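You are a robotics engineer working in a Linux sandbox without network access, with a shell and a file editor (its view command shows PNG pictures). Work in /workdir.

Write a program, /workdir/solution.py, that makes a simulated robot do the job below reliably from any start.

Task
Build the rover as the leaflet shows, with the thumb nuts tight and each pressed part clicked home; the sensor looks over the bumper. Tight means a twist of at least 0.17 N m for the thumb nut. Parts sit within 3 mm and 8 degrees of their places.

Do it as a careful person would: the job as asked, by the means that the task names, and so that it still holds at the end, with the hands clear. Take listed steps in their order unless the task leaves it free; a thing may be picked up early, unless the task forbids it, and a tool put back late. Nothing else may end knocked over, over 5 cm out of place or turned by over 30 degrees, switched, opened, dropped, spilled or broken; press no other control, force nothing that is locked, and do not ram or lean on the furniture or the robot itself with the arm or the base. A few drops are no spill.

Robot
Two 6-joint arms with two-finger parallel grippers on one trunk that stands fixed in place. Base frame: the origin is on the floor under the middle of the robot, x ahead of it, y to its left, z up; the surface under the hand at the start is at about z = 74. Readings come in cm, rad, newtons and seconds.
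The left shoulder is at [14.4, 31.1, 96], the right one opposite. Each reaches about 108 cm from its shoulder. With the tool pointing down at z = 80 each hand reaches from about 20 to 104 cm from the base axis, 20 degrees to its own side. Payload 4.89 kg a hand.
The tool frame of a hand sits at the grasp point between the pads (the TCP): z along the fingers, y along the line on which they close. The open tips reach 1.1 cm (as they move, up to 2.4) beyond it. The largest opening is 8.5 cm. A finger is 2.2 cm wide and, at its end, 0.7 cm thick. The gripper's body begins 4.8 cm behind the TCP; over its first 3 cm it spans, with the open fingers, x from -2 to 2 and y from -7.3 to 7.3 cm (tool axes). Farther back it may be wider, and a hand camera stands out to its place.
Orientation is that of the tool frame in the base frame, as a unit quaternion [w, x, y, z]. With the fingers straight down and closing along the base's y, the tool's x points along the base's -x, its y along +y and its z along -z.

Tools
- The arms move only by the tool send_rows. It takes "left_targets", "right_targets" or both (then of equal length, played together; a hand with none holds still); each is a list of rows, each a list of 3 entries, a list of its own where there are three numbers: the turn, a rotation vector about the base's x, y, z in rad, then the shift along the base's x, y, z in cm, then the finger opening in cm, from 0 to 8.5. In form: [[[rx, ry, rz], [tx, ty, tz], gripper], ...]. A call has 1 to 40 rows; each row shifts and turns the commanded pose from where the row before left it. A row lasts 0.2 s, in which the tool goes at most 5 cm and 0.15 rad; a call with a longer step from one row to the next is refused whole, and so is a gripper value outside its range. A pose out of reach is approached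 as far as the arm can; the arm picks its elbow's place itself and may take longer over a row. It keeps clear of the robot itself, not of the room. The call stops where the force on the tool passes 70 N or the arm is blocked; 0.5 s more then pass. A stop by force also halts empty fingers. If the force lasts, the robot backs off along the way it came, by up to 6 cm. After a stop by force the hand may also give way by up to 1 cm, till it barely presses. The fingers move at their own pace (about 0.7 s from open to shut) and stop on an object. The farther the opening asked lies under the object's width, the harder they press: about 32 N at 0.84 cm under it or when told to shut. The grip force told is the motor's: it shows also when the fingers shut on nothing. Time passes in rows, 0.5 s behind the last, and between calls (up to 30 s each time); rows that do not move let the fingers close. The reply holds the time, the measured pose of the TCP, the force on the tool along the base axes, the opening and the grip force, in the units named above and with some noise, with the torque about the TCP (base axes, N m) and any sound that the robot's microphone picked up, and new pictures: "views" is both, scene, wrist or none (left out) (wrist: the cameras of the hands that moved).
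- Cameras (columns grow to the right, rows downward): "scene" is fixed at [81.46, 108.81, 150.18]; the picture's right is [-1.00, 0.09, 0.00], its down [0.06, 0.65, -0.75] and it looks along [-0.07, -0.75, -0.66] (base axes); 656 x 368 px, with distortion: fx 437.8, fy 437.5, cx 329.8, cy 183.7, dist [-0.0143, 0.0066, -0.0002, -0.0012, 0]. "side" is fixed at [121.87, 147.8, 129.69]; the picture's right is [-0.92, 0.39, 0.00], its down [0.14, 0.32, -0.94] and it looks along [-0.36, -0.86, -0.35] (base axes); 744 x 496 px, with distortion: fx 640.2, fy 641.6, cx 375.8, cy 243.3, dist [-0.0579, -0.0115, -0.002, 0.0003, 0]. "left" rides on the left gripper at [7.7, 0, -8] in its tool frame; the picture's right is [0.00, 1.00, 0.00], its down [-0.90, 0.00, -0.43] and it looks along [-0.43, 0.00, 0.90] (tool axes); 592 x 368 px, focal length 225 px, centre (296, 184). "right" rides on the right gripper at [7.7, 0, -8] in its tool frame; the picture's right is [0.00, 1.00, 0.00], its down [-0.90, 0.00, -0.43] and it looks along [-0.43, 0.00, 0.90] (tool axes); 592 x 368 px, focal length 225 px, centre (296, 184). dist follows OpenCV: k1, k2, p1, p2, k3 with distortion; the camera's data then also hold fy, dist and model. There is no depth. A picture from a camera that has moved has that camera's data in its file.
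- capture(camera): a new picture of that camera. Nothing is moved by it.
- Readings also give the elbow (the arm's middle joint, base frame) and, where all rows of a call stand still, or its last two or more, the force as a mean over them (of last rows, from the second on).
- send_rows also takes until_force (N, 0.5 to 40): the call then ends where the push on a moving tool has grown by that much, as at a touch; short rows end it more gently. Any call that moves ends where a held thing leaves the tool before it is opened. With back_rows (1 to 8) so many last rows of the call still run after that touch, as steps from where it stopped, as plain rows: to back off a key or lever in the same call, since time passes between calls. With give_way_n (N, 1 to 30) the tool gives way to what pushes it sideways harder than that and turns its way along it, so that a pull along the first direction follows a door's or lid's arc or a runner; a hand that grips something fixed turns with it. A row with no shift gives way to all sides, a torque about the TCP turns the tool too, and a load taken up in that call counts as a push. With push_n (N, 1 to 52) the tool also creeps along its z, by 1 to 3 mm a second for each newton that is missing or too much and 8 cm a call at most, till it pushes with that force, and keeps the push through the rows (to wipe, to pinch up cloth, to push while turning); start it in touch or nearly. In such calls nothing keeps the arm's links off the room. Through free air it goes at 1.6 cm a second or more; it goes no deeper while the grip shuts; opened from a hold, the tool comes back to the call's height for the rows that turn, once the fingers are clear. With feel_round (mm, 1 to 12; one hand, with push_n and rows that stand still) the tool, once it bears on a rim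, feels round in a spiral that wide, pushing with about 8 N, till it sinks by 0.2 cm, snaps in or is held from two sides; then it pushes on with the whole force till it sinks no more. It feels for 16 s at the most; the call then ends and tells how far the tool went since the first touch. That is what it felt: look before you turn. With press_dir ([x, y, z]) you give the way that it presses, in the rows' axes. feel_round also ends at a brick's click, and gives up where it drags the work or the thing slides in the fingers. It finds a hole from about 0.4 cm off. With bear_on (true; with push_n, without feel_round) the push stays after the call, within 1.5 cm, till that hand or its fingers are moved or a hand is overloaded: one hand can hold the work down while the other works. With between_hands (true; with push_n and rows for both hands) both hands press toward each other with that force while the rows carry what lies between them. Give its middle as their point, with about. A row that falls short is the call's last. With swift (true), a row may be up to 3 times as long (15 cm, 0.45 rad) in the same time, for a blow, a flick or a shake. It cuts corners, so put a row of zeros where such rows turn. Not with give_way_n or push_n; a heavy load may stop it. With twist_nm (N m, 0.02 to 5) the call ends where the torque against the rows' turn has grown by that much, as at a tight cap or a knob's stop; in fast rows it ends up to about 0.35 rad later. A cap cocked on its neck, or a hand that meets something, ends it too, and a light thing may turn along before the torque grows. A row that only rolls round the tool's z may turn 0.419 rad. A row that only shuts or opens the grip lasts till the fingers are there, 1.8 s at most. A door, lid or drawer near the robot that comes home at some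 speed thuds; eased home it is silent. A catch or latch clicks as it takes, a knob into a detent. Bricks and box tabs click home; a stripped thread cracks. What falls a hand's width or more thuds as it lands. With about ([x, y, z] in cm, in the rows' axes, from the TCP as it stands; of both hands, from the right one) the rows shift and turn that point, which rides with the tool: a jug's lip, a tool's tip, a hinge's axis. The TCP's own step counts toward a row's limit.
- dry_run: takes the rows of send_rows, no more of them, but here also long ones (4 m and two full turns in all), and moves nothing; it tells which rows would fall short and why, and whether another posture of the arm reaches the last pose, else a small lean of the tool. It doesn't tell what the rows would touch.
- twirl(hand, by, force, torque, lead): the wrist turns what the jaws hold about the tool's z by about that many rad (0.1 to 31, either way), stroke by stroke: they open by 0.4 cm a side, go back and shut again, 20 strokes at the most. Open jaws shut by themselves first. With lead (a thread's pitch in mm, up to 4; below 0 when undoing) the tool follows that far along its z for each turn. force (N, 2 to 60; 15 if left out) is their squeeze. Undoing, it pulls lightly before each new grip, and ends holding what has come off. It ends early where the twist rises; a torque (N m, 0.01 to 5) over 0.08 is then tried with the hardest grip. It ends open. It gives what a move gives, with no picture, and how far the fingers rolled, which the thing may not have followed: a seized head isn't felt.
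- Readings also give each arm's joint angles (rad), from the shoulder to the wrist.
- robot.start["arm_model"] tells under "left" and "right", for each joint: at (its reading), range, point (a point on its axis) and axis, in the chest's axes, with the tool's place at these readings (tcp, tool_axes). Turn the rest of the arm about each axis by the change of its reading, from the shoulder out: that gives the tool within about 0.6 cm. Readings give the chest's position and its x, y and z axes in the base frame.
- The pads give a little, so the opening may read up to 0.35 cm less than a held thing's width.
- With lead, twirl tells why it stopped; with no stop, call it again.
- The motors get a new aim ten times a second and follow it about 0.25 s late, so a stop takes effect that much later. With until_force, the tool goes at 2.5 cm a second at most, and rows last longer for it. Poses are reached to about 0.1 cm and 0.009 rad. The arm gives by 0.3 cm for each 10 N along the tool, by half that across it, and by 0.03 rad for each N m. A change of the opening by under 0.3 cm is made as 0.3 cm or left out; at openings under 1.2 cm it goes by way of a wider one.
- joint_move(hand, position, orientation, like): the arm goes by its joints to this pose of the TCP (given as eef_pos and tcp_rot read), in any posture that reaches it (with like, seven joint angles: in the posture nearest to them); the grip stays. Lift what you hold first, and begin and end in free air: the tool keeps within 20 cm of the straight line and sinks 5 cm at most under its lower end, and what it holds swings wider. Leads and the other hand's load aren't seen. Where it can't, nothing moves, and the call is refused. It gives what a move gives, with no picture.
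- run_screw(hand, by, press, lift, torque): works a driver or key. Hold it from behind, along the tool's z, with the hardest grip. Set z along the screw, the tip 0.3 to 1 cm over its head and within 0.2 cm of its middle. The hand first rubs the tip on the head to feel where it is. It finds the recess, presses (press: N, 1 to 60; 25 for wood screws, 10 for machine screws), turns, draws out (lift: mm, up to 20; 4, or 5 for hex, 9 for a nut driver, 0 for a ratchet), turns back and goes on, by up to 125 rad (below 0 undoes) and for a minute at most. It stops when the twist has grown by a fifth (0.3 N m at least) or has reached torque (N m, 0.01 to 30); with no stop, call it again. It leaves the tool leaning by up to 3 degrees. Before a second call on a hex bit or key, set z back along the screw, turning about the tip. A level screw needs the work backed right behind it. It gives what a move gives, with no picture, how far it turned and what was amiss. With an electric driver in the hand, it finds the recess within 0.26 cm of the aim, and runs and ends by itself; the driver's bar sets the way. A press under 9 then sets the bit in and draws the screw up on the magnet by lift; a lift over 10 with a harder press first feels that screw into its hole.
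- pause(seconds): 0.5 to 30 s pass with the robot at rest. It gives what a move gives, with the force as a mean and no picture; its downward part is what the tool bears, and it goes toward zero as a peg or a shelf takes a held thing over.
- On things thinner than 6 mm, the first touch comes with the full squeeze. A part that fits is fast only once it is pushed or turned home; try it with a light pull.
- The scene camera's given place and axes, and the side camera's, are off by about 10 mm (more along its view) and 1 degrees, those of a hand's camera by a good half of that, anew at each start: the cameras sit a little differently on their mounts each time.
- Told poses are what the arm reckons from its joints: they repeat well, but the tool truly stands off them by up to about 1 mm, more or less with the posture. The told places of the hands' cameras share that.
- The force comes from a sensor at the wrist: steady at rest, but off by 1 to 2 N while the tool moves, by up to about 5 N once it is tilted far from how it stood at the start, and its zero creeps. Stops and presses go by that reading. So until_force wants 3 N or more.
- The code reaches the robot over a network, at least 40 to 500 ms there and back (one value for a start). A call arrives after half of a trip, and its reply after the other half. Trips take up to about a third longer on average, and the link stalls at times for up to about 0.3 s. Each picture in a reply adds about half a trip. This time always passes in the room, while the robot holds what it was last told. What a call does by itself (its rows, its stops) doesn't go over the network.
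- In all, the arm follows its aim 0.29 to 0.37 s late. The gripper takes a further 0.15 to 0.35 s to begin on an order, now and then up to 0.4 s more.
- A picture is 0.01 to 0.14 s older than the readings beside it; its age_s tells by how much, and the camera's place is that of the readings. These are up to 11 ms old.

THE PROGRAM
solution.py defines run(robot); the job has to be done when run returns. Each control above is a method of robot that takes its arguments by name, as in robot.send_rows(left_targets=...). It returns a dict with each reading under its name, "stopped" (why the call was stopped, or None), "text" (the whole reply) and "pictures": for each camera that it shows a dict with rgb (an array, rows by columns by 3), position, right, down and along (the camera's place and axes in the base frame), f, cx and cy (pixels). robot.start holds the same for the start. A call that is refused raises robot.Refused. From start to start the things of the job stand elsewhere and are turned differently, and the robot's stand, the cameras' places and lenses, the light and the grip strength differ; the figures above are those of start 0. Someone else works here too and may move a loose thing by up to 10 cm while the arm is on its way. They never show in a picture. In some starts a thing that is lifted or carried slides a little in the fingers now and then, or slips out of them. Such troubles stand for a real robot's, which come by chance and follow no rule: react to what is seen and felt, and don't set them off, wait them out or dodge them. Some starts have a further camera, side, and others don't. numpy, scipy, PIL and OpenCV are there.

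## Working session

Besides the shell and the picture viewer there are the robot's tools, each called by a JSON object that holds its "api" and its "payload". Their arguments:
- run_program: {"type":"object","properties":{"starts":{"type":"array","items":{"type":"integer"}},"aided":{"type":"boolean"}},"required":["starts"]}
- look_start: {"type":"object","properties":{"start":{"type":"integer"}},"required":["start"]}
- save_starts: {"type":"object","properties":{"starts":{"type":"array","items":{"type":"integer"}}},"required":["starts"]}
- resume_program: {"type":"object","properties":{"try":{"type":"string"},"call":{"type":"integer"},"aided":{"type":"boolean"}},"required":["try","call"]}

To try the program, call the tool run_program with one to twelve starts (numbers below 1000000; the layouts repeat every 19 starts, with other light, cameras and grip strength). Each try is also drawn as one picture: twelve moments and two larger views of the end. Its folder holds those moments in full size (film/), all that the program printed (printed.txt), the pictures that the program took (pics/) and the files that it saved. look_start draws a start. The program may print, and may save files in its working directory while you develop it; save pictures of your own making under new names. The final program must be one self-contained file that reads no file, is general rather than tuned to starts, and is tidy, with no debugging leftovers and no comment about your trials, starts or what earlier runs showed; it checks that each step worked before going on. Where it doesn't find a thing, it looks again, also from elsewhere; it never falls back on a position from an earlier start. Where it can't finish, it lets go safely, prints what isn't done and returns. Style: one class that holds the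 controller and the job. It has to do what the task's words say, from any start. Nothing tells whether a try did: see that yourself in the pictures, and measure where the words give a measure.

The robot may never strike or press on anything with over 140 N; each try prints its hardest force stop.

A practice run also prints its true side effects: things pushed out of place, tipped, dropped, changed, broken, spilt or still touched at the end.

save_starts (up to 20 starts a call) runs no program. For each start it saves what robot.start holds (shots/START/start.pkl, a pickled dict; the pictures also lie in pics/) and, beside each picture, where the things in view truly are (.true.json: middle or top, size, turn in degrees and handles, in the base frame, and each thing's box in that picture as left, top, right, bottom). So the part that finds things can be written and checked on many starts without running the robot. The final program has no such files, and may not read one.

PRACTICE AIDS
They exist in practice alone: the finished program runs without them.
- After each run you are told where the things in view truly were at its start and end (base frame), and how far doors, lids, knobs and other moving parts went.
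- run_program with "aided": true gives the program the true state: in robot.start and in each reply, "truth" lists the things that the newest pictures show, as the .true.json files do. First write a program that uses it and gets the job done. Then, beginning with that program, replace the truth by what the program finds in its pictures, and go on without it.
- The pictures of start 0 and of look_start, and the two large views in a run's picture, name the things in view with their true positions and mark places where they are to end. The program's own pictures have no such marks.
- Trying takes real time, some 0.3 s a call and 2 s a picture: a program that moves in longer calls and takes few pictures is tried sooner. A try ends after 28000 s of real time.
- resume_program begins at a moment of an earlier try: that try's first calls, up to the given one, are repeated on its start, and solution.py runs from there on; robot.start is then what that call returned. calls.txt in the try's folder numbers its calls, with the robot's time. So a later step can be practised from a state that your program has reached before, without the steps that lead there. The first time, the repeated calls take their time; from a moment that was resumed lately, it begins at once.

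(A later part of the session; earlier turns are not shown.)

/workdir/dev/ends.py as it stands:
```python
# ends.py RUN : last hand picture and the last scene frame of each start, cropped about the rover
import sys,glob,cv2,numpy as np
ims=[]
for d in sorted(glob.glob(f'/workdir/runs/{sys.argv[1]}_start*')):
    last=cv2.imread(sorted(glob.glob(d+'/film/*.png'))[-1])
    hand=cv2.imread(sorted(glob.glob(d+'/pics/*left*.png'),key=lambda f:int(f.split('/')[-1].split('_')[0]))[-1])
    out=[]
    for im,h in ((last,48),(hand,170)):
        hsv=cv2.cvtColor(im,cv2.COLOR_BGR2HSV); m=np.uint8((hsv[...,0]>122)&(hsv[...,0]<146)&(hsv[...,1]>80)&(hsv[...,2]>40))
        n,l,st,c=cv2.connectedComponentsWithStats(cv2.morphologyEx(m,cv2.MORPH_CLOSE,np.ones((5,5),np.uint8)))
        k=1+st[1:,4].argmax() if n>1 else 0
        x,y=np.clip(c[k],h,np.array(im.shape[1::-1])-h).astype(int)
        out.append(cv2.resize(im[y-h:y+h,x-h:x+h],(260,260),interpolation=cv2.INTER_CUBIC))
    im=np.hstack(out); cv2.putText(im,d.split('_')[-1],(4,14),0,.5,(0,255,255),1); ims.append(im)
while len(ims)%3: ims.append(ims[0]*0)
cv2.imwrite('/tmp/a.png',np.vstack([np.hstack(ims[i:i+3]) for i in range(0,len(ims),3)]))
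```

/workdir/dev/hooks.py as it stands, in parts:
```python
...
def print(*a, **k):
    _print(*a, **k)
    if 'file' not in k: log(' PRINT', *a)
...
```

```bash
cd /workdir; sed -n 292,410p src/f_job.py; cat dev/hooks.py; cat dev/deckdrop.py; cat dev/build.py
```

```text
                if best.likeness > LIKELY:
                    break
        return best

    def find_lost(self):
        """Search for each part that isn't where it was."""
        for part in [thing for thing in self.things if thing.lost]:
            found = self.search(part)
            if found is None:
                raise RuntimeError(f'the {part.kind} was not found again')
            part.pose, part.lost, part.trusted = found.pose, False, distance(found.pose, part.pose) < 0.3

    def track_rover(self, view, freedom=STEADY, search=False):
        """Refit the rover, as far as it is built, as one body; False if the view doesn't show it."""
        body = joined(self.rover)
        others = [thing for thing in self.things if not among(thing, self.rover) and not thing.lost]
        if search:
            hidden = covered(view, others + [view.fingers])
            body = best_match([view], [hidden], spun(body, np.arange(36) * TURN / 36), square(12, 25))
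        fit([body], [view], others, freedom, (3, 1.5, 0.8) if freedom is STEADY else (8, 4, 2, 1, 0.8))
        if body.support < SEEN:
            return False
        change = body.pose @ inverse(self.rover[0].pose)
        for part in self.rover:
            part.pose = change @ part.pose
        return True

    def locate_rover(self):
        """Take a good look at the rover, which may have shifted."""
        for turn in (0, 1.2, -1.2):
            view = self.look_at(apply(self.rover[0].pose, 3 * Z), 25, turn)
            if view and (self.track_rover(view, ON_TABLE) or self.track_rover(view, ON_TABLE, search=True)):
                return
        raise RuntimeError('the rover was not found again')

    def measure_load(self, view):
        """Refit the held part in the fingers; it counts as having slid only if that fits clearly better."""
        part = self.held
        firm, *slid = (placed(part, shifted(part.pose, -way * Z)) for way in (0, 0, 0.4, 0.8))
        fit([firm], [view], self.others(part), HELD_FIRMLY, (1.5, 0.8), axes=view.tool)
        fit(slid, [view], self.others(part), HELD_LOOSELY, (3, 1.5, 0.8), axes=view.tool)
        firm.support += 0.1 * (distance(firm.pose, part.pose) < 0.15)
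        part.pose = max([firm] + slid, key=lambda trial: trial.support).pose
        part.in_hand = inverse(view.tool) @ part.pose

    def sits(self, step, allowed=0.3):
        """Whether the part is seen in its place, give or take so much, and not better where it was let go."""
        part, freedom = step.part, IN_PLACE * [1, 1, 1, 1, 1, YAW_PERIODS[step.kind] > 0]
        for turn in (None, 0.8, -0.8):
            view = self.look() if turn is None else self.look_at(self.target(step)[:3, 3], 20, turn)
            if view and self.track_rover(view, ON_TABLE):
                target = self.target(step)
                seated, left = placed(part, target), placed(part, part.pose)
                fit([seated, left], [view], self.others(part), freedom)
                least = max(SEEN, left.support - 0.2) if distance(left.pose, target) > allowed else SEEN
                if (seated.support > least and distance(seated.pose, target) < allowed
                        and np.linalg.norm(turn_of(inverse(target) @ seated.pose)) < 0.1):
                    part.pose, part.lost = seated.pose if step.kind == 'deck' else target, False
                    return True
        return False

    # -------------------------------------------------------------------------------- handling

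    def pick(self, part, grip):
        """Take the part up by this grip; False if it or another thing has turned out to be elsewhere."""
        planned = part.pose
        self.set_fingers(grip.opening)
        self.travel(backed(planned @ grip.pose, 4.5))
        part.lost = not self.shows(part, self.look())
        off = inverse(planned) @ part.pose
        if (any(thing.lost for thing in self.things) or distance(off, np.eye(4)) > 0.6
                or np.linalg.norm(turn_of(off)) > 0.15):
            return False
        tool = part.pose @ grip.pose
        self.go(backed(tool, 3.5))
        part.lost = True
        self.go(tool, stride=0.5, until_force=8)
        self.set_fingers(max(grip.width - 1.2, 0))
        if abs(self.gap() - grip.width + 0.1) > 0.4:
            raise RuntimeError(f'the fingers missed the {part.kind}')
        self.held, part.grip, part.width, part.lost = part, grip, self.gap(), False
        part.in_hand = inverse(self.tool()) @ part.pose
        part.in_hand[1, 3] = inverse(grip.pose)[1, 3]
        slant = way_out(part, tool, self.obstacles()) if part.kind in ('deck', 'wheel') else None
        if slant is not None:
            tool = shifted(tool, slant)
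            self.go(tool, stride=0.5)
        lift = 6 if part.kind != 'deck' and above_table(part) > 1.2 else 3
        self.go(shifted(tool, lift * Z), stride=1.0)
        return True

    def let_go(self):
        """Open the fingers a little and draw back."""
        part, self.held = self.held, None
        part.pose = self.tool() @ part.in_hand
        self.set_fingers(part.grip.release)
        self.go(backed(self.tool(), 4.5), stride=1.5)

    def over_table(self, points, margin):
        """Whether the first views showed table top under the points and this far around them."""
        around = (points * [1, 1, 0] + TABLE_HEIGHT * Z)[..., None, :] + square(margin, 4)
        table = np.zeros(around.shape[:-1], bool)
        for view in self.overviews:
            pixels = project(view, around)
            table |= within(view, pixels, 0) & (tint(view, BLUE, pixels) > 0.5)
        return table.mean(-1) > 0.9

    def free_places(self, part):
        """Spots of bare table for the part that the upright hand reaches, the handiest first."""
        spots = SHOULDERS['left'] * [1, 1, 0] + TABLE_HEIGHT * Z + square(86, 58)
        reach = np.linalg.norm(spots[:, :2] - SHOULDERS['left'][:2], axis=1)
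        cloud = np.vstack([self.obstacles(), *self.blocked])
        spots = [spot for spot in spots[(reach > 45) & (reach < 86) & self.over_table(spots, 6)]
                 if np.linalg.norm((cloud - spot)[:, :2], axis=1).min() > 5]
        ends = np.array([centre_of(part), centre_of(self.rover[0])])
        return sorted(spots, key=lambda spot: np.linalg.norm(ends - spot, axis=1).sum())

    def landing_pose(self, spot, yaw):
        """The tool pose at which the held part, as upright as may be, or a finger meets the table."""


# ================================================================ development hooks
import pickle as _pk, time as _time, os as _os, traceback as _tb, glob as _glob
np.set_printoptions(precision=2, suppress=True, linewidth=200)
_W = {}; _T0 = _time.time(); _LOG = open('log.txt', 'a'); _N = {'call': 0, 'snap': 0}
def log(*a):
    print(*a, file=_LOG, flush=True)
def _p(T): return f'{T[:3,3]} r{np.degrees(turn_of(T)).round(1)}'
_B = RoverBuilder
_SKIP = {'stopped', 'text', 't', 'pictures', 'truth', 'taken', 'chest position', 'chest axes'}
_call0 = _B.call
def _call(self, control, **k):
    w0 = _time.time(); r = _call0(self, control, **k); _N['call'] += 1; _W[control] = _W.get(control, 0) + _time.time() - w0
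    if control == 'capture':
        cam = k['camera']; p = dict(r['pictures'][cam]); p['truth'] = r.get('truth')
        p.update(mount=self.mount, gap=self.gap(), things=[(t.kind, t.pose) for t in self.things], held=None if not self.held else ([t is self.held for t in self.things].index(True), self.held.in_hand))
        p['jpg'] = cv2.imencode('.png', p.pop('rgb'))[1]
        _pk.dump(p, open(f"s{_N['call']:04d}.pkl", 'wb')); log(f"  #{_N['call']} look")
    else:
        h = 'right' if 'right_targets' in k or k.get('hand') == 'right' else 'left'
        extra = {a: b for a, b in r.items() if a not in _SKIP and not a.startswith(('left_', 'right_')) and 'joints allow' not in a}
        extra = {a[-22:]: b for a, b in extra.items() if not a.startswith('stopped in')}
        opts = {a: b for a, b in k.items() if not a.endswith('targets')}
        rows = k.get(h + '_targets', [])
        log(f"  #{_N['call']} t{r.get('t')} {control[:5]} {h[0]} n{len(rows)} {np.sum([x[1] for x in rows],0) if rows else ''} {opts or ''} -> {r[h+'_eef_pos']} F{np.array(r[h+'_contact_force']).round(1)} M{np.array(r[h+'_wrist_torque'])} g{r[h+'_finger_gap']}/{r[h+'_grip_force']}", extra or '', 'STOP ' + r['stopped'][29:90] if r['stopped'] else '')
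    return r
_B.call = _call
def _wrap(name, before=None, after=None):
    f = getattr(_B, name, None)
    if f is None: return
    def g(self, *a, **k):
        m = before(self, *a, **k) if before else None
        r = f(self, *a, **k)
        if after: after(self, m, r, *a, **k)
        return r
    setattr(_B, name, g)
def _moved(self, m, r, goal, hand='left', *a, **k):
    T = self.tool(hand); e = T[:3, 3] - goal[:3, 3]
    log(f'      err {e} {turn_of(T @ inverse(goal)).round(3).tolist()}')
if VERBOSE: _wrap('move', None, _moved)
_FIT = {}
_fit0 = fit
def fit(things, *a, **k):
    before = things[0].pose; _fit0(things, *a, **k); _FIT.update(sup=things[0].support, d=inverse(before) @ things[0].pose)
def _f(): return f"sup{_FIT['sup']:.2f} d {_p(_FIT['d'])}"
_wrap('shows', None, lambda s, m, r, t, *a, **k: log(f' shows {t.kind} {r} {_f()}'))
_KIND = {'gear motor':'motor','rover battery':'battery','spacer':'spacer','rover deck':'deck','motor clip':'clip','rover wheel':'wheel','bumper':'bumper','thumb nut':'nut'}
def _true(s, t):
    c = [np.array(x['centre']) for x in s.readings.get('truth') or [] if _KIND.get(x['name'], x['name'].split()[-1].replace('aerial', 'antenna')) == t.kind]
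    return f"true{min((x - centre_of(t) for x in c), key=np.linalg.norm) @ s.tool()[:3, :3]}" if c else ''
_wrap('measure_load', lambda s, *a: s.held.in_hand, lambda s, m, r, *a: log(f' load {s.held.kind} d {(s.held.in_hand - m)[:3,3]} r{np.degrees(turn_of(s.held.in_hand @ inverse(m))).round(1)}', _true(s, s.held), 'SLID' if distance(s.held.in_hand, m) > .2 else ''))
_wrap('sink_to', None, lambda s, m, r, h: log(f' sink {s.held.kind} {s.tool()[2,3] - h:.2f}'))
_wrap('track_rover', None, lambda s, m, r, *a, **k: log(f' track {r} {_f()}', k or ''))
_TW = []
_wrap('twist', None, lambda s, m, r: _TW.append(r))
_wrap('wring', lambda s, *a: _TW.clear(), lambda s, m, r, *a: log(f' WRING {np.array(_TW) - _TW[0]} grip{s.readings["left_grip_force"]} z{s.tool()[2,3]:.2f}'))
_wrap('tighten', None, lambda s, m, r, *a: log(f' TIGHTEN {r}'))
_print = print
def print(*a, **k):
    _print(*a, **k)
    if 'file' not in k: log(' PRINT', *a)
_wrap('pick', lambda s, p, g: log(f' pick {p.kind} at {p.pose[:3,3]} up{p.pose[2,2]:.2f} w{g.width} lean{np.degrees(lean_of(p.pose @ g.pose)):.0f} spare{posture("left", p.pose @ g.pose).spare:.1f} roll{posture("left", p.pose @ g.pose).roll:.1f}'))
_wrap('find_lost', lambda s: [log(f' LOST {t.kind} {t.pose[:3,3]}') for t in s.things if t.lost])
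_fs0 = find_stray
def find_stray(kind, views, known, near):
    r = _fs0(kind, views, known, near); log(f' STRAY {kind} near {near} views{len(views)}', r and f'{centre_of(r)} up{r.pose[2,2]:.2f} low{above_table(r):.2f} like{r.likeness:.2f}'); return r
_wrap('sits', None, lambda s, m, r, st, *a: log(f' SITS {st.kind} {r} {_f()} fast {st.fast}'))
_wrap('press_home', lambda s, *a: log(' FINGERTIPS'))
def _tr(s, t):
    c = [x for x in s.readings.get('truth') or [] if _KIND.get(x['name']) == t.kind]
    x = min(c, key=lambda x: np.linalg.norm(x['centre'] - centre_of(t)), default=None)
    return f"TRUE {x['centre']} tilt {x.get('tilt')}" if x else ''
_wrap('search', None, lambda s, m, r, t: log(f' FOUND {t.kind}', r and f'{centre_of(r)} up{r.pose[2,:3]} like{r.likeness:.2f}', _tr(s, r or t)))
_wrap('drag', lambda s, t: log(f' DRAG {t.kind} {centre_of(t)}'), lambda s, m, r, t: log(f' DRAGGED to {centre_of(t)}'))
_wrap('set_down', lambda s, *a: s.held, lambda s, t, r, *a: log(f' SETDOWN {t.kind} {centre_of(t)} lost {t.lost} lean {np.degrees(lean_of(s.tool())):.0f}'))
def _surveyed(s, *a):
    log('mount', _p(s.mount))
    for t in s.things: log(f'   {t.kind} {t.pose[:3,3]} {np.degrees(heading(t.pose[:3,0])):.0f} like{getattr(t,"likeness",0):.2f} sup{getattr(t,"support",0):.2f}')
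_wrap('survey', None, _surveyed)
def _save(s, tag):
    d = {k: v for k, v in vars(s).items() if k not in ('robot', 'readings', 'survey')}
    d['overviews'] = [Record(**{k: v for k, v in vars(o).items() if k not in ('rgb', 'opponent', 'depth')}) for o in d['overviews']]
    _pk.dump((d, _N['call']), open(f'state_{tag}.pkl', 'wb')); log(f"== {tag} after call {_N['call']} cpu {_time.process_time():.0f} wall {_time.time() - _T0:.0f}")
_wrap('carry_out', lambda s, st: _save(s, f'{19 - len(s.steps):02d}_{st.kind}'))
_wrap('build', None, lambda s, m, r: _save(s, 'end'))
def restore(robot, path):
    b = _B(robot); d, n = _pk.load(open(_glob.glob('/workdir/runs/' + path)[0], 'rb')); _N['call'] = n
    steps = b.steps; vars(b).update(d); b.steps = steps[-len(d['steps']):]
    for t in b.things: t.shape = SHAPES[t.kind]
    b.survey = lambda: None
    return b
# practice only: biased wheels, and the deck falls on its natural way
_lu0 = _B.line_up
def _fall(b, step, rng):
    goal = shifted(b.target(step) @ inverse(b.held.in_hand), (step.entry + 2.0) * Z)
    corners = b.way_to(goal)
    if not corners: return
    poses = [b.aim['left']]
    for c in corners:
        if not np.allclose(c, poses[-1], atol=.01): poses += route('left', poses[-1], c, 2.5)
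    away = np.array([np.linalg.norm((p - goal)[:2, 3]) for p in poses]); want = rng.uniform(0, min(away.max(), 20))
    k = int(np.clip(np.abs(away - want).argmin() - 1, 0, len(poses) - 2)); shut = b.opening['left']
    rows = [[turn_of(q @ inverse(p)).tolist(), (q - p)[:3, 3].tolist(), float(shut if n < k - 1 else 3.0)] for n, (p, q) in enumerate(zip(poses, poses[1:]))][:k + 2]
    log(f' INJECT deck {want:.1f} from its place, z {poses[k][2,3]:.1f}')
    for first in range(0, len(rows), 40): b.call('send_rows', left_targets=rows[first:first + 40])
    b.aim['left'] = b.tool(); b.opening['left'] = 3.0; b.move(shifted(b.aim['left'], 1.5 * Z)); b.set_fingers(shut)
def _line_up(self, step, offset, hover=0.0):
    rng = np.random.default_rng([int(abs(self.things[1].pose[1, 3] * 10)), int(self.things[2].pose[0, 3] * 10), len(self.steps), getattr(step, 'drops', 0)])
    if step.kind == 'deck' and getattr(step, 'drops', 0) < 2:
        step.drops = getattr(step, 'drops', 0) + 1; _fall(self, step, rng)
    if step.kind == 'wheel':
        bias = rng.choice([0, 0, 0.17, -0.17]); log(f' INJECT wheel bias {bias}'); side = bias * self.target(step)[:3, 1]
        return shifted(_lu0(self, step, offset + side, hover), side)
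    return _lu0(self, step, offset, hover)
_B.line_up = _line_up
_co0 = _B.carry_out
def _carry_out(self, step):
    if 19 - len(self.steps) >= 12: raise RuntimeError('limit')
    return _co0(self, step)
_B.carry_out = _carry_out
class _Cap(BaseException): pass
_c1 = _B.call
def _capped(self, control, **k):
    if self.readings.get('t', 0) > 1550: raise _Cap()
    return _c1(self, control, **k)
_B.call = _capped
_b0 = _B.build
def _build(self):
    try: _b0(self)
    except _Cap: print('CAP')
_B.build = _build
_wo0 = way_out
def way_out(*a):
    r = _wo0(*a)
    if r is not None: log(' INJECT-WAYOUT', r)
    return r
import sys,glob
# build.py [final | script.py] 
s=''.join(open(f).read() for f in sorted(glob.glob('/workdir/src/[a-z]_*.py')))
if sys.argv[1:]!=['final']:
    s+='\nVERBOSE=%s\n'%('-v' in sys.argv)+open('/workdir/dev/hooks.py').read()
    for f in sys.argv[1:]:
        if f.endswith('.py'): s+='\n'+open(f).read()
open('/workdir/solution.py','w').write(s); compile(s,'s','exec')
```

```bash
cd /workdir; ls runs | tail -30; ls runs/042_start267; grep -n "" runs/042_start267/calls.txt | sed -n 1,5p; wc -l runs/042_start267/calls.txt; cat runs/042_start267/printed.txt; cat /tmp/t267.py
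```

```text
040_start254
040_start255
040_start256
040_start257
040_start258
040_start259
041_start300
041_start301
041_start302
041_start303
041_start304
041_start305
041_start306
041_start307
041_start308
041_start309
041_start313
041_start314
042_start260
042_start261
042_start262
042_start263
042_start264
042_start265
042_start266
042_start267
042_start268
042_start269
042_start270
042_start271
calls.txt
film
film.png
pics
printed.txt
solution.py
1:1 2.8 s send_rows
2:2 3.8 s send_rows
3:3 6.5 s send_rows
4:4 6.6 s capture
5:5 9.6 s send_rows
619 runs/042_start267/calls.txt
Setback: the motor slipped out of the fingers.
Setback: the wheel would not go onto its shaft.
Setback: the wheel would not go onto its shaft.
Setback: the wheel would not go onto its shaft.
Setback: the wheel would not go onto its shaft.
Setback: the wheel would not go onto its shaft.
Setback: the wheel would not go onto its shaft.
Stopped, as the wheel could not be fitted. Not done: wheel, bumper, battery, spacer, spacer, spacer, deck, nut, nut, nut, sensor, controller, beacon, antenna.
exec(open('/workdir/dev/replay.py').read().split("if __name__")[0])
def P(T): return f'{T[:3,3].round(2)} yaw {np.degrees(heading(T[:3,0])):.1f}'
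b=surveyed('042_start267'); built(b,4); w=b.step.part; w.lost=True
f=PINCHES['wheel'][0]; gs=grips_of(f,f.frames[0],.9); ims=[]
print(b.track_rover(b.view(199,4.9),ON_TABLE),P(b.rover[0].pose))
def run(pairs):
    w=b.step.part; first=True
    for hov,low in pairs:
        v=b.view(hov,5.5); T=b.target(b.step)
        if first:
            g=min(gs,key=lambda g:np.linalg.norm(turn_of(inverse(T@g.pose)@v.tool))); w.in_hand=inverse(g.pose); first=False
        w.pose=v.tool@w.in_hand; w.lost=False; b.held=w
        b.measure_load(v); ok=b.track_rover(v); T=b.target(b.step)
        print(hov,ok,'wheel rel target',(inverse(T)@w.pose)[:3,3],np.degrees(turn_of(inverse(T)@w.pose)).round(1),'in hand',(w.in_hand-inverse(g.pose))[:3,3],'rover',P(b.rover[0].pose))
        ims.append(overlay(v,[w]+b.rover,b.things,(170,130,420,368),sc=1.7))
        v=b.view(low,5.5); w.pose=v.tool@w.in_hand; T0=T; ok=b.track_rover(v,ON_TABLE); T=b.target(b.step)
        print('   ',low,ok,'rel old',(inverse(T0)@w.pose)[:3,3],'rel new',(inverse(T)@w.pose)[:3,3],P(b.rover[0].pose))
        ims.append(overlay(v,[w]+b.rover,b.things,(170,130,420,368),sc=1.7))
    b.held=None
run(((229,233),(237,242),(246,250)))
built(b,1); b.step.part.lost=True; print(b.track_rover(b.view(264,8.1),ON_TABLE),P(b.rover[0].pose))
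run(((290,294),(298,303),(307,311)))
tile(ims,4)
```

```bash
cd /workdir; ls runs/041_start300 | head -5; cat runs/04[01]_*/log.txt runs/039_*/log.txt 2>/dev/null | grep " sink " | python3 -c "
import sys,collections,numpy as np
d=collections.defaultdict(list)
for l in sys.stdin:
    _,k,v=l.split(); d[k].append(float(v))
for k,v in d.items(): print(k,len(v),np.percentile(v,[0,5,25,50,75,95,100]).round(2))
"; grep -B3 -m6 " sink battery\| sink spacer" runs/041_start301/log.txt | cut -c1-220; echo; cat runs/041_*/log.txt | grep "load wheel" | cut -c1-150 | head -70
```

```text
calls.txt
film
film.png
log.txt
pics
motor 79 [-0.05 -0.03 -0.01  0.02  1.01  1.12  1.47]
clip 73 [0.02 0.04 0.06 0.08 0.63 0.74 0.96]
bumper 30 [0.06 0.07 0.07 0.1  0.13 0.98 1.02]
battery 35 [-0.07 -0.07 -0.05 -0.03  0.72  0.76  0.76]
spacer 86 [-0.09 -0.07 -0.05 -0.04 -0.02  5.37  5.39]
deck 24 [-0.06 -0.06 -0.05 -0.04 -0.02 -0.    0.02]
nut 47 [-0.11 -0.09 -0.06 -0.04 -0.02  0.9   0.9 ]
sensor 22 [0.05 0.06 0.11 0.14 0.7  0.79 0.81]
controller 16 [0.07 0.07 0.11 0.14 0.34 0.95 0.96]
beacon 19 [0.01 0.06 0.1  0.12 0.73 0.87 0.87]
antenna 19 [0.07 0.07 0.11 0.13 0.76 0.89 0.89]
 track True sup0.35 d [-0.    0.04 -0.  ] r[-0.  0. -0.] 
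  #322 t744.9 send_ l n1 [ 0.04 -0.02 -0.01]  -> [89.99, 28.55, 79.55] F[-0.2  0.1 -0.8] M[-0.01 -0.03  0.01] g7.0/36.8  
  #323 t747.7 send_ l n9 [ 0.    0.   -1.66] {'until_force': 5} -> [90.06, 28.54, 78.27] F[-0.4 -0.2  1. ] M[ 0.   -0.09  0.01] g7.0/36.8  STOP  the force on the tool changed by as much as was asked; the c
 sink battery -0.02
--
 track True sup0.41 d [ 0.01 -0.01 -0.  ] r[ 0. -0.  0.] 
  #340 t777.1 send_ l n1 [-0.02 -0.01 -0.01]  -> [84.43, 37.17, 85.92] F[-0.5 -0.3  0.5] M[ 0.04 -0.09  0.  ] g1.48/34.2  
  #341 t784.8 send_ l n32 [ 0.    0.   -6.38] {'until_force': 5} -> [84.39, 37.16, 79.9] F[-0.4 -0.1  0.9] M[ 0.01 -0.1   0.  ] g1.48/34.3  STOP : the force on the tool changed by as much as was asked; the 
 sink spacer -0.04
--
 track True sup0.50 d [-0.03 -0.    0.  ] r[ 0.  0. -0.] 
  #357 t810.7 send_ l n1 [ 0.01  0.02 -0.  ]  -> [79.76, 29.3, 85.8] F[-0.7 -0.3  0.7] M[ 0.04 -0.12  0.01] g1.57/36.7  
  #358 t818.1 send_ l n32 [ 0.    0.   -6.33] {'until_force': 5} -> [79.76, 29.31, 79.84] F[-0.8 -0.5  1.6] M[ 0.07 -0.13  0.01] g1.57/37.0  STOP : the force on the tool changed by as much as was asked; the 
 sink spacer -0.03
--
 track True sup0.53 d [ 0.   -0.01  0.  ] r[-0.  0.  0.] 
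  #375 t845.6 send_ l n1 [-0.   -0.01 -0.  ]  -> [93.07, 26.72, 85.87] F[-0.6 -0.6  0.6] M[ 0.09 -0.11 -0.01] g1.48/33.4  
  #376 t853.2 send_ l n32 [ 0.   0.  -6.3] {'until_force': 5} -> [93.08, 26.67, 79.92] F[-0.3  0.1  1.1] M[-0.03 -0.06  0.  ] g1.48/34.3  STOP : the force on the tool changed by as much as was asked; the 
 sink spacer -0.05

 load wheel d [-0.07  0.01 -0.04] r[-0.   0.1  0.3] true[ 0.02 -0.08  0.04] 
 load wheel d [ 0.01  0.   -0.01] r[-0.   0.1  0.1] true[ 0.06 -0.07  0.05] 
 load wheel d [-0.1  -0.   -0.02] r[-0.   0.2  0.2] true[ 0.12 -0.06  0.04] 
 load wheel d [ 0.01 -0.01 -0.08] r[-0.   0.1  0.4] true[ 0.   -0.04  0.15] 
 load wheel d [ 0.04  0.   -0.03] r[-0.   0.   0.2] true[-0.07 -0.06  0.06] 
 load wheel d [-0.02  0.   -0.04] r[ 0.   0.1 -0.1] true[ 0.   -0.07  0.03] 
 load wheel d [ 0.02  0.   -0.02] r[ 0.  0. -0.] true[ 0.03 -0.07  0.02] 
 load wheel d [ 0.01  0.   -0.01] r[ 0. -0.  0.] true[-0.03 -0.08  0.11] 
 load wheel d [ 0.01 -0.   -0.01] r[ 0. -0. -0.] true[-0.03 -0.12  0.09] 
 load wheel d [ 0.02 -0.   -0.01] r[0.  0.  0.1] true[-0.1  -0.02  0.06] 
 load wheel d [-0.06  0.   -0.05] r[-0.   0.1  0.1] true[-0.02 -0.1   0.02] 
 load wheel d [ 0.02  0.   -0.03] r[-0.  0.  0.] true[-0.   -0.13  0.08] 
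 load wheel d [ 0.01  0.   -0.02] r[-0. -0.  0.] true[-0.06 -0.11  0.05] 
 load wheel d [ 0.01  0.   -0.01] r[-0. -0.  0.] true[-0.03 -0.11  0.04] 
 load wheel d [ 0.02 -0.   -0.01] r[-0.   0.   0.1] true[-0.09 -0.08  0.09] 
 load wheel d [-0.07  0.01 -0.03] r[0.  0.  0.1] true[-0.02 -0.09  0.01] 
 load wheel d [ 0.01  0.   -0.02] r[0. 0. 0.] true[-0.06 -0.05  0.09] 
 load wheel d [ 0.01  0.   -0.01] r[ 0. -0. -0.] true[-0.   -0.11  0.05] 
 load wheel d [ 0.01 -0.   -0.01] r[ 0.  -0.  -0.1] true[-0.03 -0.08  0.13] 
 load wheel d [ 0.02 -0.   -0.01] r[0.  0.  0.2] true[-0.06 -0.01  0.04] 
 load wheel d [-0.07  0.   -0.02] r[-0.  0.  0.] true[ 0.   -0.08  0.04] 
 load wheel d [ 0.01  0.   -0.01] r[-0. -0.  0.] true[ 0.03 -0.03  0.06] 
 load wheel d [ 0.01  0.   -0.01] r[-0.  -0.   0.1] true[-0.04 -0.06  0.03] 
 load wheel d [ 0.01  0.   -0.01] r[-0. -0.  0.] true[-0.11 -0.06  0.13] 
 load wheel d [ 0.   -0.   -0.01] r[-0. -0.  0.] true[-0.06 -0.03  0.08] 
 load wheel d [-0.08  0.01 -0.03] r[0.  0.  0.1] true[-0.07 -0.02  0.07] 
 load wheel d [ 0.01 -0.   -0.01] r[ 0. -0.  0.] true[-0.01 -0.13  0.06] 
 load wheel d [ 0.01  0.   -0.01] r[ 0. -0. -0.] true[-0.02 -0.06  0.11] 
 load wheel d [ 0.08 -0.01 -0.16] r[0.1 1.9 0. ] true[-0.06  0.06  0.12] 
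 load wheel d [-0.01  0.01  0.01] r[0.  0.  0.1] true[-0.06  0.01  0.12] 
 load wheel d [-0.06  0.01 -0.  ] r[-0.   0.1  0.1] true[ 0.06 -0.03 -0.01] 
 load wheel d [ 0. -0. -0.] r[-0.   0.1  0. ] true[ 0.09 -0.04  0.02] 
 load wheel d [ 0. -0. -0.] r[-0.   0.1  0. ] true[ 0.09  0.03 -0.01] 
 load wheel d [-0.01  0.06 -0.  ] r[-0.  -0.   0.4] true[-1.22 -0.06  1.  ] 
 load wheel d [ 0.  0. -0.] r[ 0.  0. -0.] true[-1.21 -0.06  1.09] 
 load wheel d [ 0.  0. -0.] r[ 0.   0.  -0.1] true[-1.14 -0.05  1.06] 
 load wheel d [ 0. -0. -0.] r[-0.  0.  0.] true[-1.16 -0.04  0.99] 
 load wheel d [ 0.  0. -0.] r[ 0. -0. -0.] true[-1.16 -0.09  1.01] 
 load wheel d [-0. -0. -0.] r[ 0. -0. -0.] true[-1.19 -0.08  0.98] 
 load wheel d [ 0.04  0.01 -0.04] r[0.  0.1 0.2] true[-0.02  0.06 -0.  ] 
 load wheel d [-0.04  0.   -0.01] r[-0.   0.   0.2] true[ 0.04 -0.05  0.06] 
 load wheel d [-0.   -0.    0.01] r[-0.   0.   0.3] true[ 0.06 -0.02  0.03] 
 load wheel d [-0.09  0.01 -0.  ] r[ 0.   0.1 -0.2] true[0.1  0.   0.05] 
 load wheel d [-0.02  0.01 -0.07] r[-0.   0.1  0.4] true[ 0.   -0.04  0.01] 
 load wheel d [ 0.02  0.   -0.03] r[-0.   0.   0.4] true[ 0.06 -0.01  0.09] 
 load wheel d [-0.05  0.01 -0.05] r[-0.   0.1 -0.1] true[ 0.02  0.   -0.01] 
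 load wheel d [ 0.08  0.01 -0.04] r[-0.   0.1  0.2] true[ 0.13  0.08 -0.02] 
 load wheel d [ 0.01 -0.   -0.01] r[-0.   0.1  0.1] true[ 0.17 -0.06 -0.  ] 
 load wheel d [0.05 0.01 0.01] r[0.  0.1 0.1] true[ 0.08  0.02 -0.01] 
 load wheel d [ 0.06  0.02 -0.02] r[ 0.  -0.  -0.2] true[ 0.02  0.03 -0.02] 
 load wheel d [ 0.01  0.   -0.  ] r[ 0.  -0.  -0.1] true[ 0.09 -0.06 -0.05] 
 load wheel d [ 0.03  0.01 -0.  ] r[-0.  -0.   0.1] true[-0.03  0.    0.03] 
 load wheel d [ 0.03  0.   -0.05] r[-0.   0.1  0.1] true[ 0.11 -0.07 -0.05] 
 load wheel d [ 0.01  0.01 -0.02] r[-0.   0.1  0.3] true[ 0.06 -0.06 -0.01] 
 load wheel d [-0.09  0.01 -0.01] r[0.  0.2 0. ] true[ 0.15 -0.05  0.07] 
 load wheel d [-0.01  0.   -0.02] r[ 0.   0.  -0.2] true[ 0.05 -0.03  0.05] 
 load wheel d [ 0.01  0.01 -0.01] r[ 0.   0.  -0.1] true[-0.01 -0.07  0.  ] 
 load wheel d [-0.01  0.01 -0.03] r[-0.   0.1 -0. ] true[ 0.06 -0.08  0.09] 
 load wheel d [-0.01 -0.01 -0.02] r[-0.  0.  0.] true[-0.01 -0.01  0.07] 
 load wheel d [0. 0. 0.] r[-0.   0.   0.1] true[ 0.06 -0.04  0.01] 
 load wheel d [-0.03 -0.01  0.01] r[ 0.   0.1 -0.2] true[ 0.   -0.05  0.07] 
 load wheel d [ 0.01 -0.01 -0.  ] r[-0.   0.   0.2] true[-0.05  0.03  0.06] 
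 load wheel d [-0.    0.    0.01] r[-0.  -0.   0.2] true[-0.05 -0.02  0.05] 
 load wheel d [-0.06 -0.01 -0.03] r[-0.   0.1  0.1] true[-0.05 -0.04  0.06] 
 load wheel d [-0.02  0.02 -0.01] r[-0.   0.  -0.2] true[ 0.03 -0.02  0.07] 
 load wheel d [ 0.  0. -0.] r[ 0.   0.1 -0.2] true[ 0.09 -0.04  0.08] 
 load wheel d [-0.01  0.01  0.  ] r[ 0.   0.1 -0. ] true[ 0.11 -0.01 -0.02] 
 load wheel d [-0.01  0.    0.  ] r[0.  0.1 0. ] true[ 0.13 -0.    0.05] 
 load wheel d [ 0.01 -0.    0.01] r[ 0.   0.1 -0. ] true[ 0.14 -0.06  0.03] 
 load wheel d [-0.07  0.03 -0.01] r[-0.  -0.   0.2] true[ 0.01 -0.03  0.03] 
```

```bash
cd /workdir; python3 dev/ends.py 042; grep -n "def grounded" -A6 src/*.py; grep -n "def above_table" -A6 src/*.py; grep -n "'wheel'" src/b_parts.py src/d_arm.py src/c_vision.py
```

```text
src/b_parts.py:115:def grounded(thing):
src/b_parts.py-116-    return shifted(thing.pose, -above_table(thing) * Z)
src/b_parts.py-117-
src/b_parts.py-118-
src/b_parts.py-119-def stands(thing):
src/b_parts.py-120-    return thing.pose[2, 2] > 0.98
src/b_parts.py-121-
src/b_parts.py:111:def above_table(thing):
src/b_parts.py-112-    return (thing.shape.ends[:, 0] @ thing.pose[2, :3]).min() + thing.pose[2, 3] - TABLE_HEIGHT
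src/b_parts.py-113-
src/b_parts.py-114-
src/b_parts.py-115-def grounded(thing):
src/b_parts.py-116-    return shifted(thing.pose, -above_table(thing) * Z)
src/b_parts.py-117-
src/b_parts.py:53:    'wheel': make_shape(*wheel_solids()),
src/b_parts.py:92:               'controller': TURN, 'sensor': TURN, 'motor': TURN, 'wheel': TURN,
src/b_parts.py:94:ROLL_PERIODS = {'wheel': 1e-6, 'motor': TURN / 4, 'spacer': np.pi}
src/d_arm.py:118:    'wheel': [pinch(5.6, (0, 0, 0), ACROSS, 0.9),
src/c_vision.py:224:    'spacer': (GREY, 2.0, 5), 'wheel': (BLACK, 2.8, 16)}
src/c_vision.py:345:    foot = TABLE_HEIGHT + {'deck': DECK_RISER, 'wheel': shape.corners[-1, 2]}.get(kind, 0)
```

View /tmp/a.png

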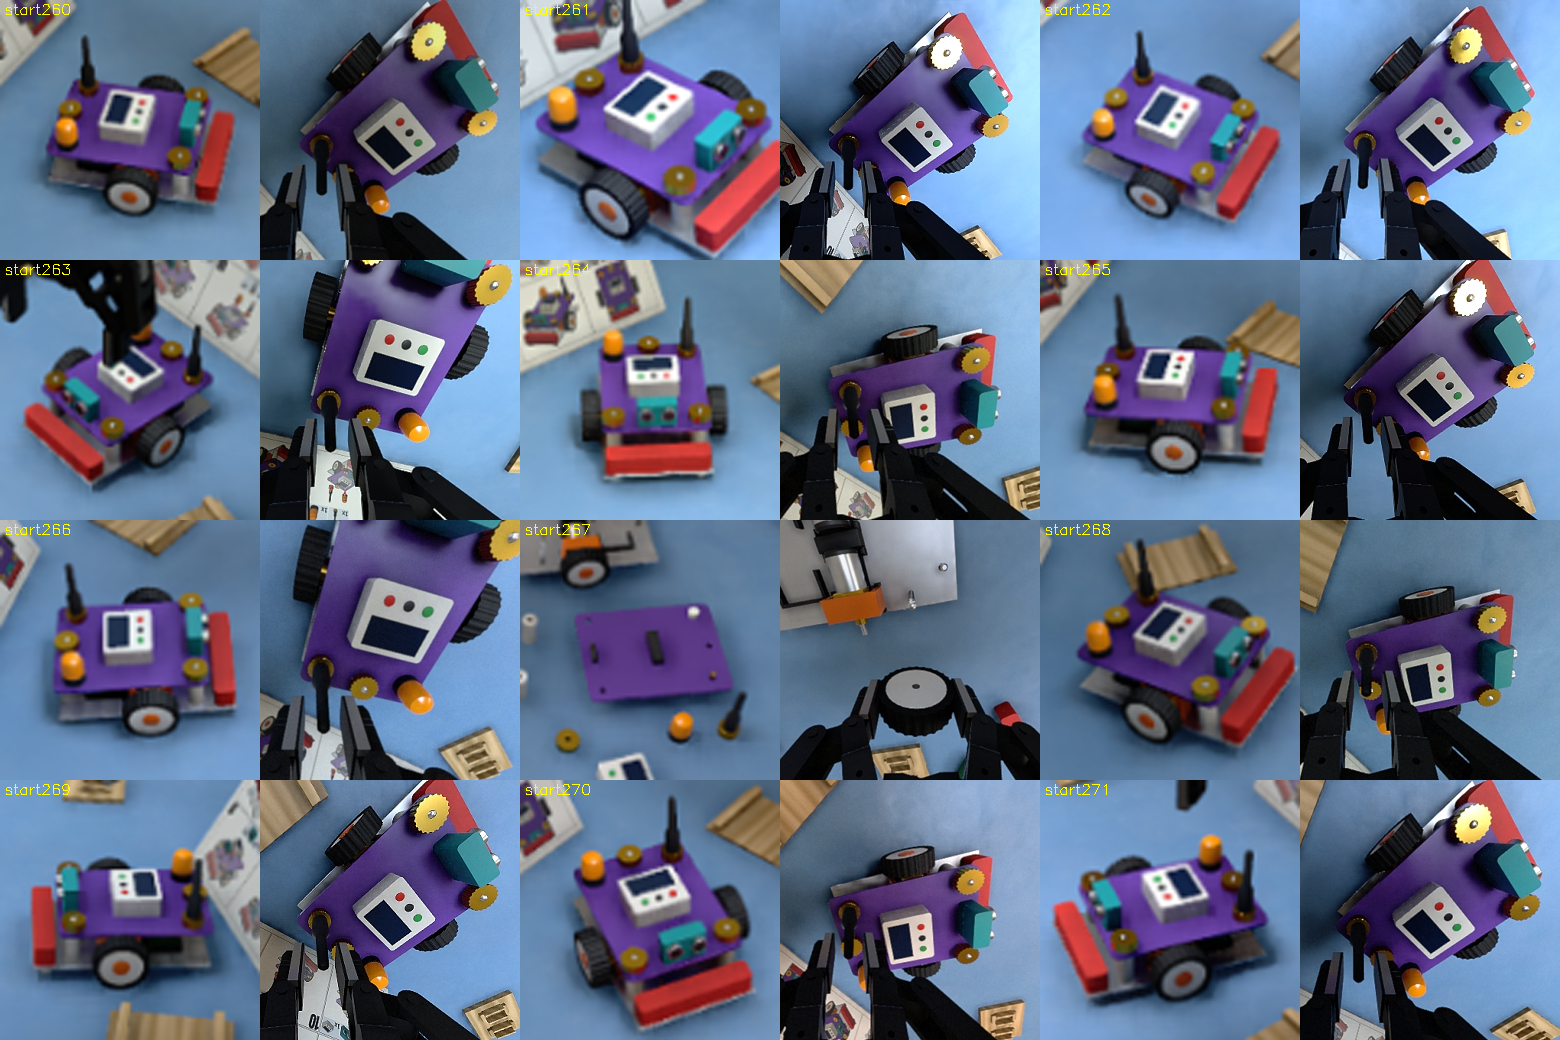

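```bash
cd /workdir; f=$(grep -l "true\[-1.22" runs/041_*/log.txt); echo $f; n=$(grep -n "true\[-1.22" $f | head -1 | cut -d: -f1); sed -n $((n-45)),$((n+40))p $f | cut -c1-190; sed -n 25,40p src/b_parts.py; grep -n "def wheel_solids" -A10 src/b_parts.py
```

```text
runs/041_start301/log.txt
  #182 look
 load wheel d [ 0. -0. -0.] r[-0.   0.1  0. ] true[ 0.09  0.03 -0.01] 
 track True sup0.52 d [-0.01 -0.   -0.  ] r[ 0.  -0.   0.1] 
  #183 t423.7 send_ l n9 [ 0.01  0.   -4.  ]  -> [81.64, 23.35, 77.94] F[ 0.  -0.6  0.2] M[0.04 0.   0.  ] g5.52/36.8  
  #184 t427.4 send_ l n13 [ 0.61  1.03 -0.  ] {'until_force': 8} -> [82.19, 24.46, 77.85] F[-0.5  0.  -0.2] M[-0.03 -0.1   0.02] g5.52/36.4  
  #185 look
 track True sup0.48 d [-0.08  0.01 -0.  ] r[-0.   0.   0.1] 
  #186 t430.8 send_ l n7 [ 0.35  0.6  -0.  ] {'until_force': 8} -> [82.54, 24.95, 77.87] F[-1.1 -2.3  0.4] M[0.02 0.04 0.01] g5.52/36.8  
  #187 t432.4 send_ l n1 [0. 0. 0.]  -> [82.59, 25.06, 77.88] F[-0.3 -0.6 -0.2] M[ 0.08 -0.06 -0.02] g6.33/0.1  
  #188 t434.0 send_ l n3 [-0.02  0.03  4.5 ]  -> [82.54, 25.04, 82.39] F[ 0.  -0.5 -0.3] M[ 0.08 -0.03 -0.04] g6.33/0.1  
  #189 look
 track True sup0.57 d [-0.12  0.03 -0.  ] r[ 0.  -0.  -0.1] 
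 SITS wheel True sup0.45 d [0.01 0.01 0.03] r[-0.4 -0.9  0.7] fast False
  #190 t436.9 send_ l n1 [0. 0. 0.]  -> [82.54, 25.04, 82.38] F[-0.1 -0.6 -0.2] M[ 0.09 -0.03 -0.04] g8.12/0.0  
  #191 t438.3 send_ l n1 [0.   0.   0.62]  -> [82.56, 25.05, 83.03] F[ 0.1 -0.6 -0.7] M[ 0.08  0.   -0.02] g8.12/0.0  
  #192 t441.5 send_ l n11 [1.37 2.35 0.  ]  -> [83.87, 27.43, 83.01] F[-0.2 -0.4  0.1] M[ 0.05 -0.04 -0.01] g8.12/0.0  
  #193 t442.8 send_ l n1 [ 0.    0.   -2.03]  -> [83.84, 27.41, 80.99] F[ 0.1 -0.8  0.5] M[ 0.11  0.01 -0.01] g8.12/0.0  
  #194 t445.9 send_ l n10 [ 0.  0. -2.] {'until_force': 5} -> [83.87, 27.42, 78.96] F[ 0.  -0.2  0.4] M[ 0.    0.   -0.01] g8.12/0.1  
  #195 t452.0 send_ l n1 [0. 0. 0.]  -> [83.89, 27.47, 79.14] F[0.7 0.9 2.7] M[ 0.04  0.03 -0.01] g7.36/36.8 {'heard': 'snap'} 
  #196 t454.1 send_ l n1 [0. 0. 0.]  -> [83.89, 27.37, 79.0] F[-1.1 -0.8 -0.1] M[ 0.11 -0.16  0.  ] g8.15/0.0  
  #197 t455.7 send_ l n3 [0. 0. 4.]  -> [83.87, 27.4, 83.01] F[ 0.2 -0.7 -0.2] M[ 0.09  0.01 -0.01] g8.15/0.1  
  #198 look
 track True sup0.53 d [-0.01  0.01 -0.  ] r[-0.  -0.  -0.2] 
 SITS wheel True sup0.48 d [ 0.07 -0.01  0.12] r[-0.   0.4 -0. ] fast True
== 05_wheel after call 198 cpu 109 wall 830
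 pick wheel at [111.19  56.09  77.62] up1.00 w1.8 lean45 spare1.1 roll0.5
  #199 t462.5 send_ l n1 [0. 0. 0.]  -> [83.87, 27.4, 82.99] F[ 0.2 -0.3 -0.1] M[ 0.04  0.01 -0.02] g3.16/0.0  
  #200 t466.4 send_ l n9 [22.33 30.35 -0.15]  -> [106.33, 57.62, 82.86] F[ 1.5 -3.2 -1.1] M[ 0.28 -0.04  0.18] g3.16/0.1  
  #201 look
 shows wheel True sup0.70 d [-0.07  0.83  0.  ] r[ 0.  -0.   0.1]
 pick wheel at [110.38  56.28  77.62] up1.00 w1.8 lean45 spare1.9 roll0.5
  #202 t475.9 send_ l n1 [0. 0. 0.]  -> [106.19, 57.73, 82.75] F[ 2.1 -3.9 -1. ] M[0.36 0.04 0.25] g3.16/0.0  
  #203 t477.2 send_ l n1 [-0.81  0.19 -0.  ]  -> [105.41, 57.89, 82.75] F[ 1.9 -3.  -1.1] M[0.29 0.01 0.16] g3.16/0.1  
  #204 look
 shows wheel True sup0.57 d [0.01 0.78 0.  ] r[ 0. -0.  1.]
 pick wheel at [109.65  56.54  77.62] up1.00 w1.8 lean40 spare1.3 roll0.5
  #205 t485.7 send_ l n1 [0. 0. 0.]  -> [105.41, 57.88, 82.75] F[ 2.3 -3.1 -1.1] M[0.29 0.05 0.15] g3.16/0.0  
  #206 t486.9 send_ l n1 [ 0.12 -0.11 -0.1 ]  -> [105.48, 57.84, 82.68] F[ 1.5 -2.9 -0.7] M[0.28 0.04 0.14] g3.16/0.1  
  #207 look
 shows wheel True sup0.59 d [ 0.01 -0.02 -0.  ] r[0.  0.  0.9]
  #208 t489.1 send_ l n1 [ 0.62 -0.24 -0.77]  -> [106.15, 57.55, 81.9] F[ 1.4 -3.  -1.7] M[ 0.28 -0.07  0.18] g3.16/0.1  
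  #209 t491.8 send_ l n8 [ 2.16 -0.64 -2.68] {'until_force': 8} -> [108.27, 56.86, 79.25] F[ 1.7 -2.6 -1. ] M[0.26 0.01 0.14] g3.16/0.1  
  #210 t493.6 send_ l n1 [0. 0. 0.]  -> [108.26, 56.87, 79.23] F[ 2.  -2.8 -0.9] M[0.27 0.02 0.14] g1.79/36.9  
  #211 t495.3 send_ l n3 [0. 0. 3.]  -> [108.27, 56.91, 82.19] F[ 0.7 -3.3 -1.2] M[ 0.34 -0.08  0.19] g1.79/36.6  
  #212 look
 load wheel d [-0.01  0.06 -0.  ] r[-0.  -0.   0.4] true[-1.22 -0.06  1.  ] 
  #213 t500.4 send_ l n10 [-19.43 -13.49   1.7 ]  -> [88.9, 43.43, 83.92] F[-0.8 -0.1 -0.7] M[ 0.01 -0.09 -0.01] g1.79/36.8  
  #214 look
 load wheel d [ 0.  0. -0.] r[ 0.  0. -0.] true[-1.21 -0.06  1.09] 
  #215 t504.4 send_ l n9 [ 0.  -0.  -4.2] {'until_force': 8} -> [88.9, 43.42, 79.99] F[-0.4 -0.8  0.6] M[ 0.11 -0.08  0.  ] g1.79/36.8  STOP  the force on the tool changed by as much as was 
 PRINT Setback: the left hand was stopped: stopped in row 9 (left hand): the force on the tool changed by as much as was asked; the commanded pose now lies on the row's line, as far along as
  #216 t507.4 send_ l n6 [-0.03  0.02  5.  ] {'until_force': 15} -> [88.88, 43.4, 84.92] F[-0.5 -0.6 -0.6] M[ 0.1  -0.08 -0.01] g1.79/37.0  
  #217 look
 load wheel d [ 0.  0. -0.] r[ 0.   0.  -0.1] true[-1.14 -0.05  1.06] 
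  #218 t510.8 send_ l n3 [-6.    3.06 -0.96]  -> [82.91, 46.46, 83.99] F[-0.4 -0.3 -0.8] M[ 0.05 -0.07  0.  ] g1.79/36.9  
  #219 look
 load wheel d [ 0. -0. -0.] r[-0.  0.  0.] true[-1.16 -0.04  0.99] 
  #220 t514.7 send_ l n9 [ 0.   0.  -4.2] {'until_force': 8} -> [82.94, 46.49, 80.01] F[-0.4  0.   0.1] M[-0.01 -0.04  0.  ] g1.79/36.9  STOP  the force on the tool changed by as much as was
 PRINT Setback: the left hand was stopped: stopped in row 9 (left hand): the force on the tool changed by as much as was asked; the commanded pose now lies on the row's line, as far along as
  #221 t517.8 send_ l n5 [ 0.03 -0.01  5.  ] {'until_force': 15} -> [82.99, 46.52, 85.01] F[-0.5 -0.7 -0.7] M[ 0.11 -0.07 -0.01] g1.79/36.9  
  #222 look
 load wheel d [ 0.  0. -0.] r[ 0. -0. -0.] true[-1.16 -0.09  1.01] 
  #223 t521.3 send_ l n3 [-6.14 -3.08 -1.05]  -> [76.75, 43.42, 83.93] F[-0.7  0.2 -0.4] M[-0.02 -0.1  -0.01] g1.79/37.0  
  #224 look
 load wheel d [-0. -0. -0.] r[ 0. -0. -0.] true[-1.19 -0.08  0.98] 
  #225 t525.0 send_ l n9 [-0.   0.  -4.2] {'until_force': 8} -> [76.82, 43.44, 79.99] F[-2.  -0.4  5.3] M[ 0.02  0.02 -0.01] g1.79/36.7  
  #226 t526.6 send_ l n13 [ 0.03  0.   -1.23] {'until_force': 3.5} -> [76.84, 43.44, 80.0] F[-0.3  0.   0.5] M[ 0.   -0.05 -0.01] g1.79/37.0  STOP  the force on the tool changed by as much a
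  #227 t528.3 send_ l n1 [0. 0. 0.]  -> [76.83, 43.44, 80.0] F[-0.2 -0.2 -0.4] M[ 0.03 -0.03 -0.01] g2.52/0.0  
  #228 t530.1 send_ l n4 [-0.01 -0.02  4.5 ]  -> [76.82, 43.43, 84.48] F[-0.1  0.  -0.5] M[ 0.02  0.   -0.02] g2.52/0.0  
 SETDOWN wheel [76.9  43.52 76.8 ] lost False lean 0
  #229 t532.1 send_ l n1 [0. 0. 0.]  -> [76.82, 43.43, 84.46] F[-0.1 -0.2 -0.3] M[ 0.06  0.   -0.01] g8.48/0.0  
  #230 t534.1 send_ l n4 [  9.72 -12.3    8.4 ]  -> [86.49, 31.12, 92.85] F[-0.3  0.   0.6] M[ 0.   -0.03  0.  ] g8.48/0.1  
  #231 look
 track True sup0.59 d [ 0.03 -0.   -0.  ] r[-0.  -0.   0.2] 
 LOST wheel [76.9  43.51 76.8 ]
  #232 t538.1 send_ l n8 [-9.54 12.05 -2.  ]  -> [77.04, 43.2, 90.86] F[ 0.3 -0.5  0.3] M[0.07 0.05 0.01] g8.48/0.1  
  #233 look
  #234 t541.9 send_ l n9 [0.26 0.35 0.  ]  -> [77.24, 43.56, 90.84] F[ 0.2 -0.1  0.4] M[0.02 0.02 0.  ] g8.48/0.1  
  #235 look
  #236 t545.6 send_ l n9 [-0.27  0.34  0.  ]  -> [77.02, 43.91, 90.86] F[-0.2 -0.6  0.7] M[ 0.08 -0.03  0.  ] g8.48/0.0  
  #237 look
 STRAY wheel near [76.9  43.52 75.  ] views3 [77.99 43.43 76.8 ] up1.00 low-0.00 like0.76
  #238 t563.4 send_ l n6 [ 1.38 -1.24 -1.9 ]  -> [78.33, 42.67, 88.96] F[-1.   0.2  0.9] M[-0.05 -0.14  0.02] g8.48/0.1  
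  #239 t564.6 send_ l n1 [ 0.    0.   -2.72]  -> [78.37, 42.7, 86.21] F[-0.7  0.4  0.9] M[-0.09 -0.08  0.05] g8.48/0.1  
  #240 look
  #241 t566.8 send_ l n1 [0.   0.   2.72]  -> [78.35, 42.68, 88.89] F[-1.2  0.2  0.2] M[-0.03 -0.14 -0.01] g8.48/0.0  
            yield block(BLACK, (3.43 * s, 5.65 * s), (1.27 * t, 1.64 * t), (1.5, 2.66))
            for x in (3.27, 5.49):
                yield block(BLACK, (x * s, (x + 0.26) * s), (1.64 * t, 2.13 * t), (1.5, 2.18))


def rack_solids():
    yield block(WOOD, 5.5, 4.0, (0, 0.6))
    for (x, _, _), s in product(RACK_SLOTS, SIDES):
        yield block(WOOD, (x + s, x + 1.35 * s), 1.65, (0.6, 1.7))
        yield block(WOOD, (x - 1, x + 1), (1.85 * s, 2.2 * s), (0.6, 1.25))


def wheel_solids():
    """The axle runs along x, with the cap toward +x."""
    return [turned(colour, [(x0, r), (x1, r)], axis=0, sides=28) for colour, x0, x1, r in (
        (BLACK, -0.85, 0.85, 2.8), (GREY, -0.86, 0.86, 2.2), (ORANGE, 0.86, 0.88, 0.9), (BLACK, -0.87, -0.86, 0.26))]
37:def wheel_solids():
38-    """The axle runs along x, with the cap toward +x."""
39-    return [turned(colour, [(x0, r), (x1, r)], axis=0, sides=28) for colour, x0, x1, r in (
40-        (BLACK, -0.85, 0.85, 2.8), (GREY, -0.86, 0.86, 2.2), (ORANGE, 0.86, 0.88, 0.9), (BLACK, -0.87, -0.86, 0.26))]
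41-
42-
43-SHAPES = {
44-    'chassis': make_shape(*chassis_solids()),
45-    'motor': make_shape(
46-        block(YELLOW, (-0.63, 1.52), 1.2, (0, 2.4)),
47-        *[turned(colour, [(x0, r), (x1, r)], 1.2 * Z, axis=0) for colour, x0, x1, r in (
```

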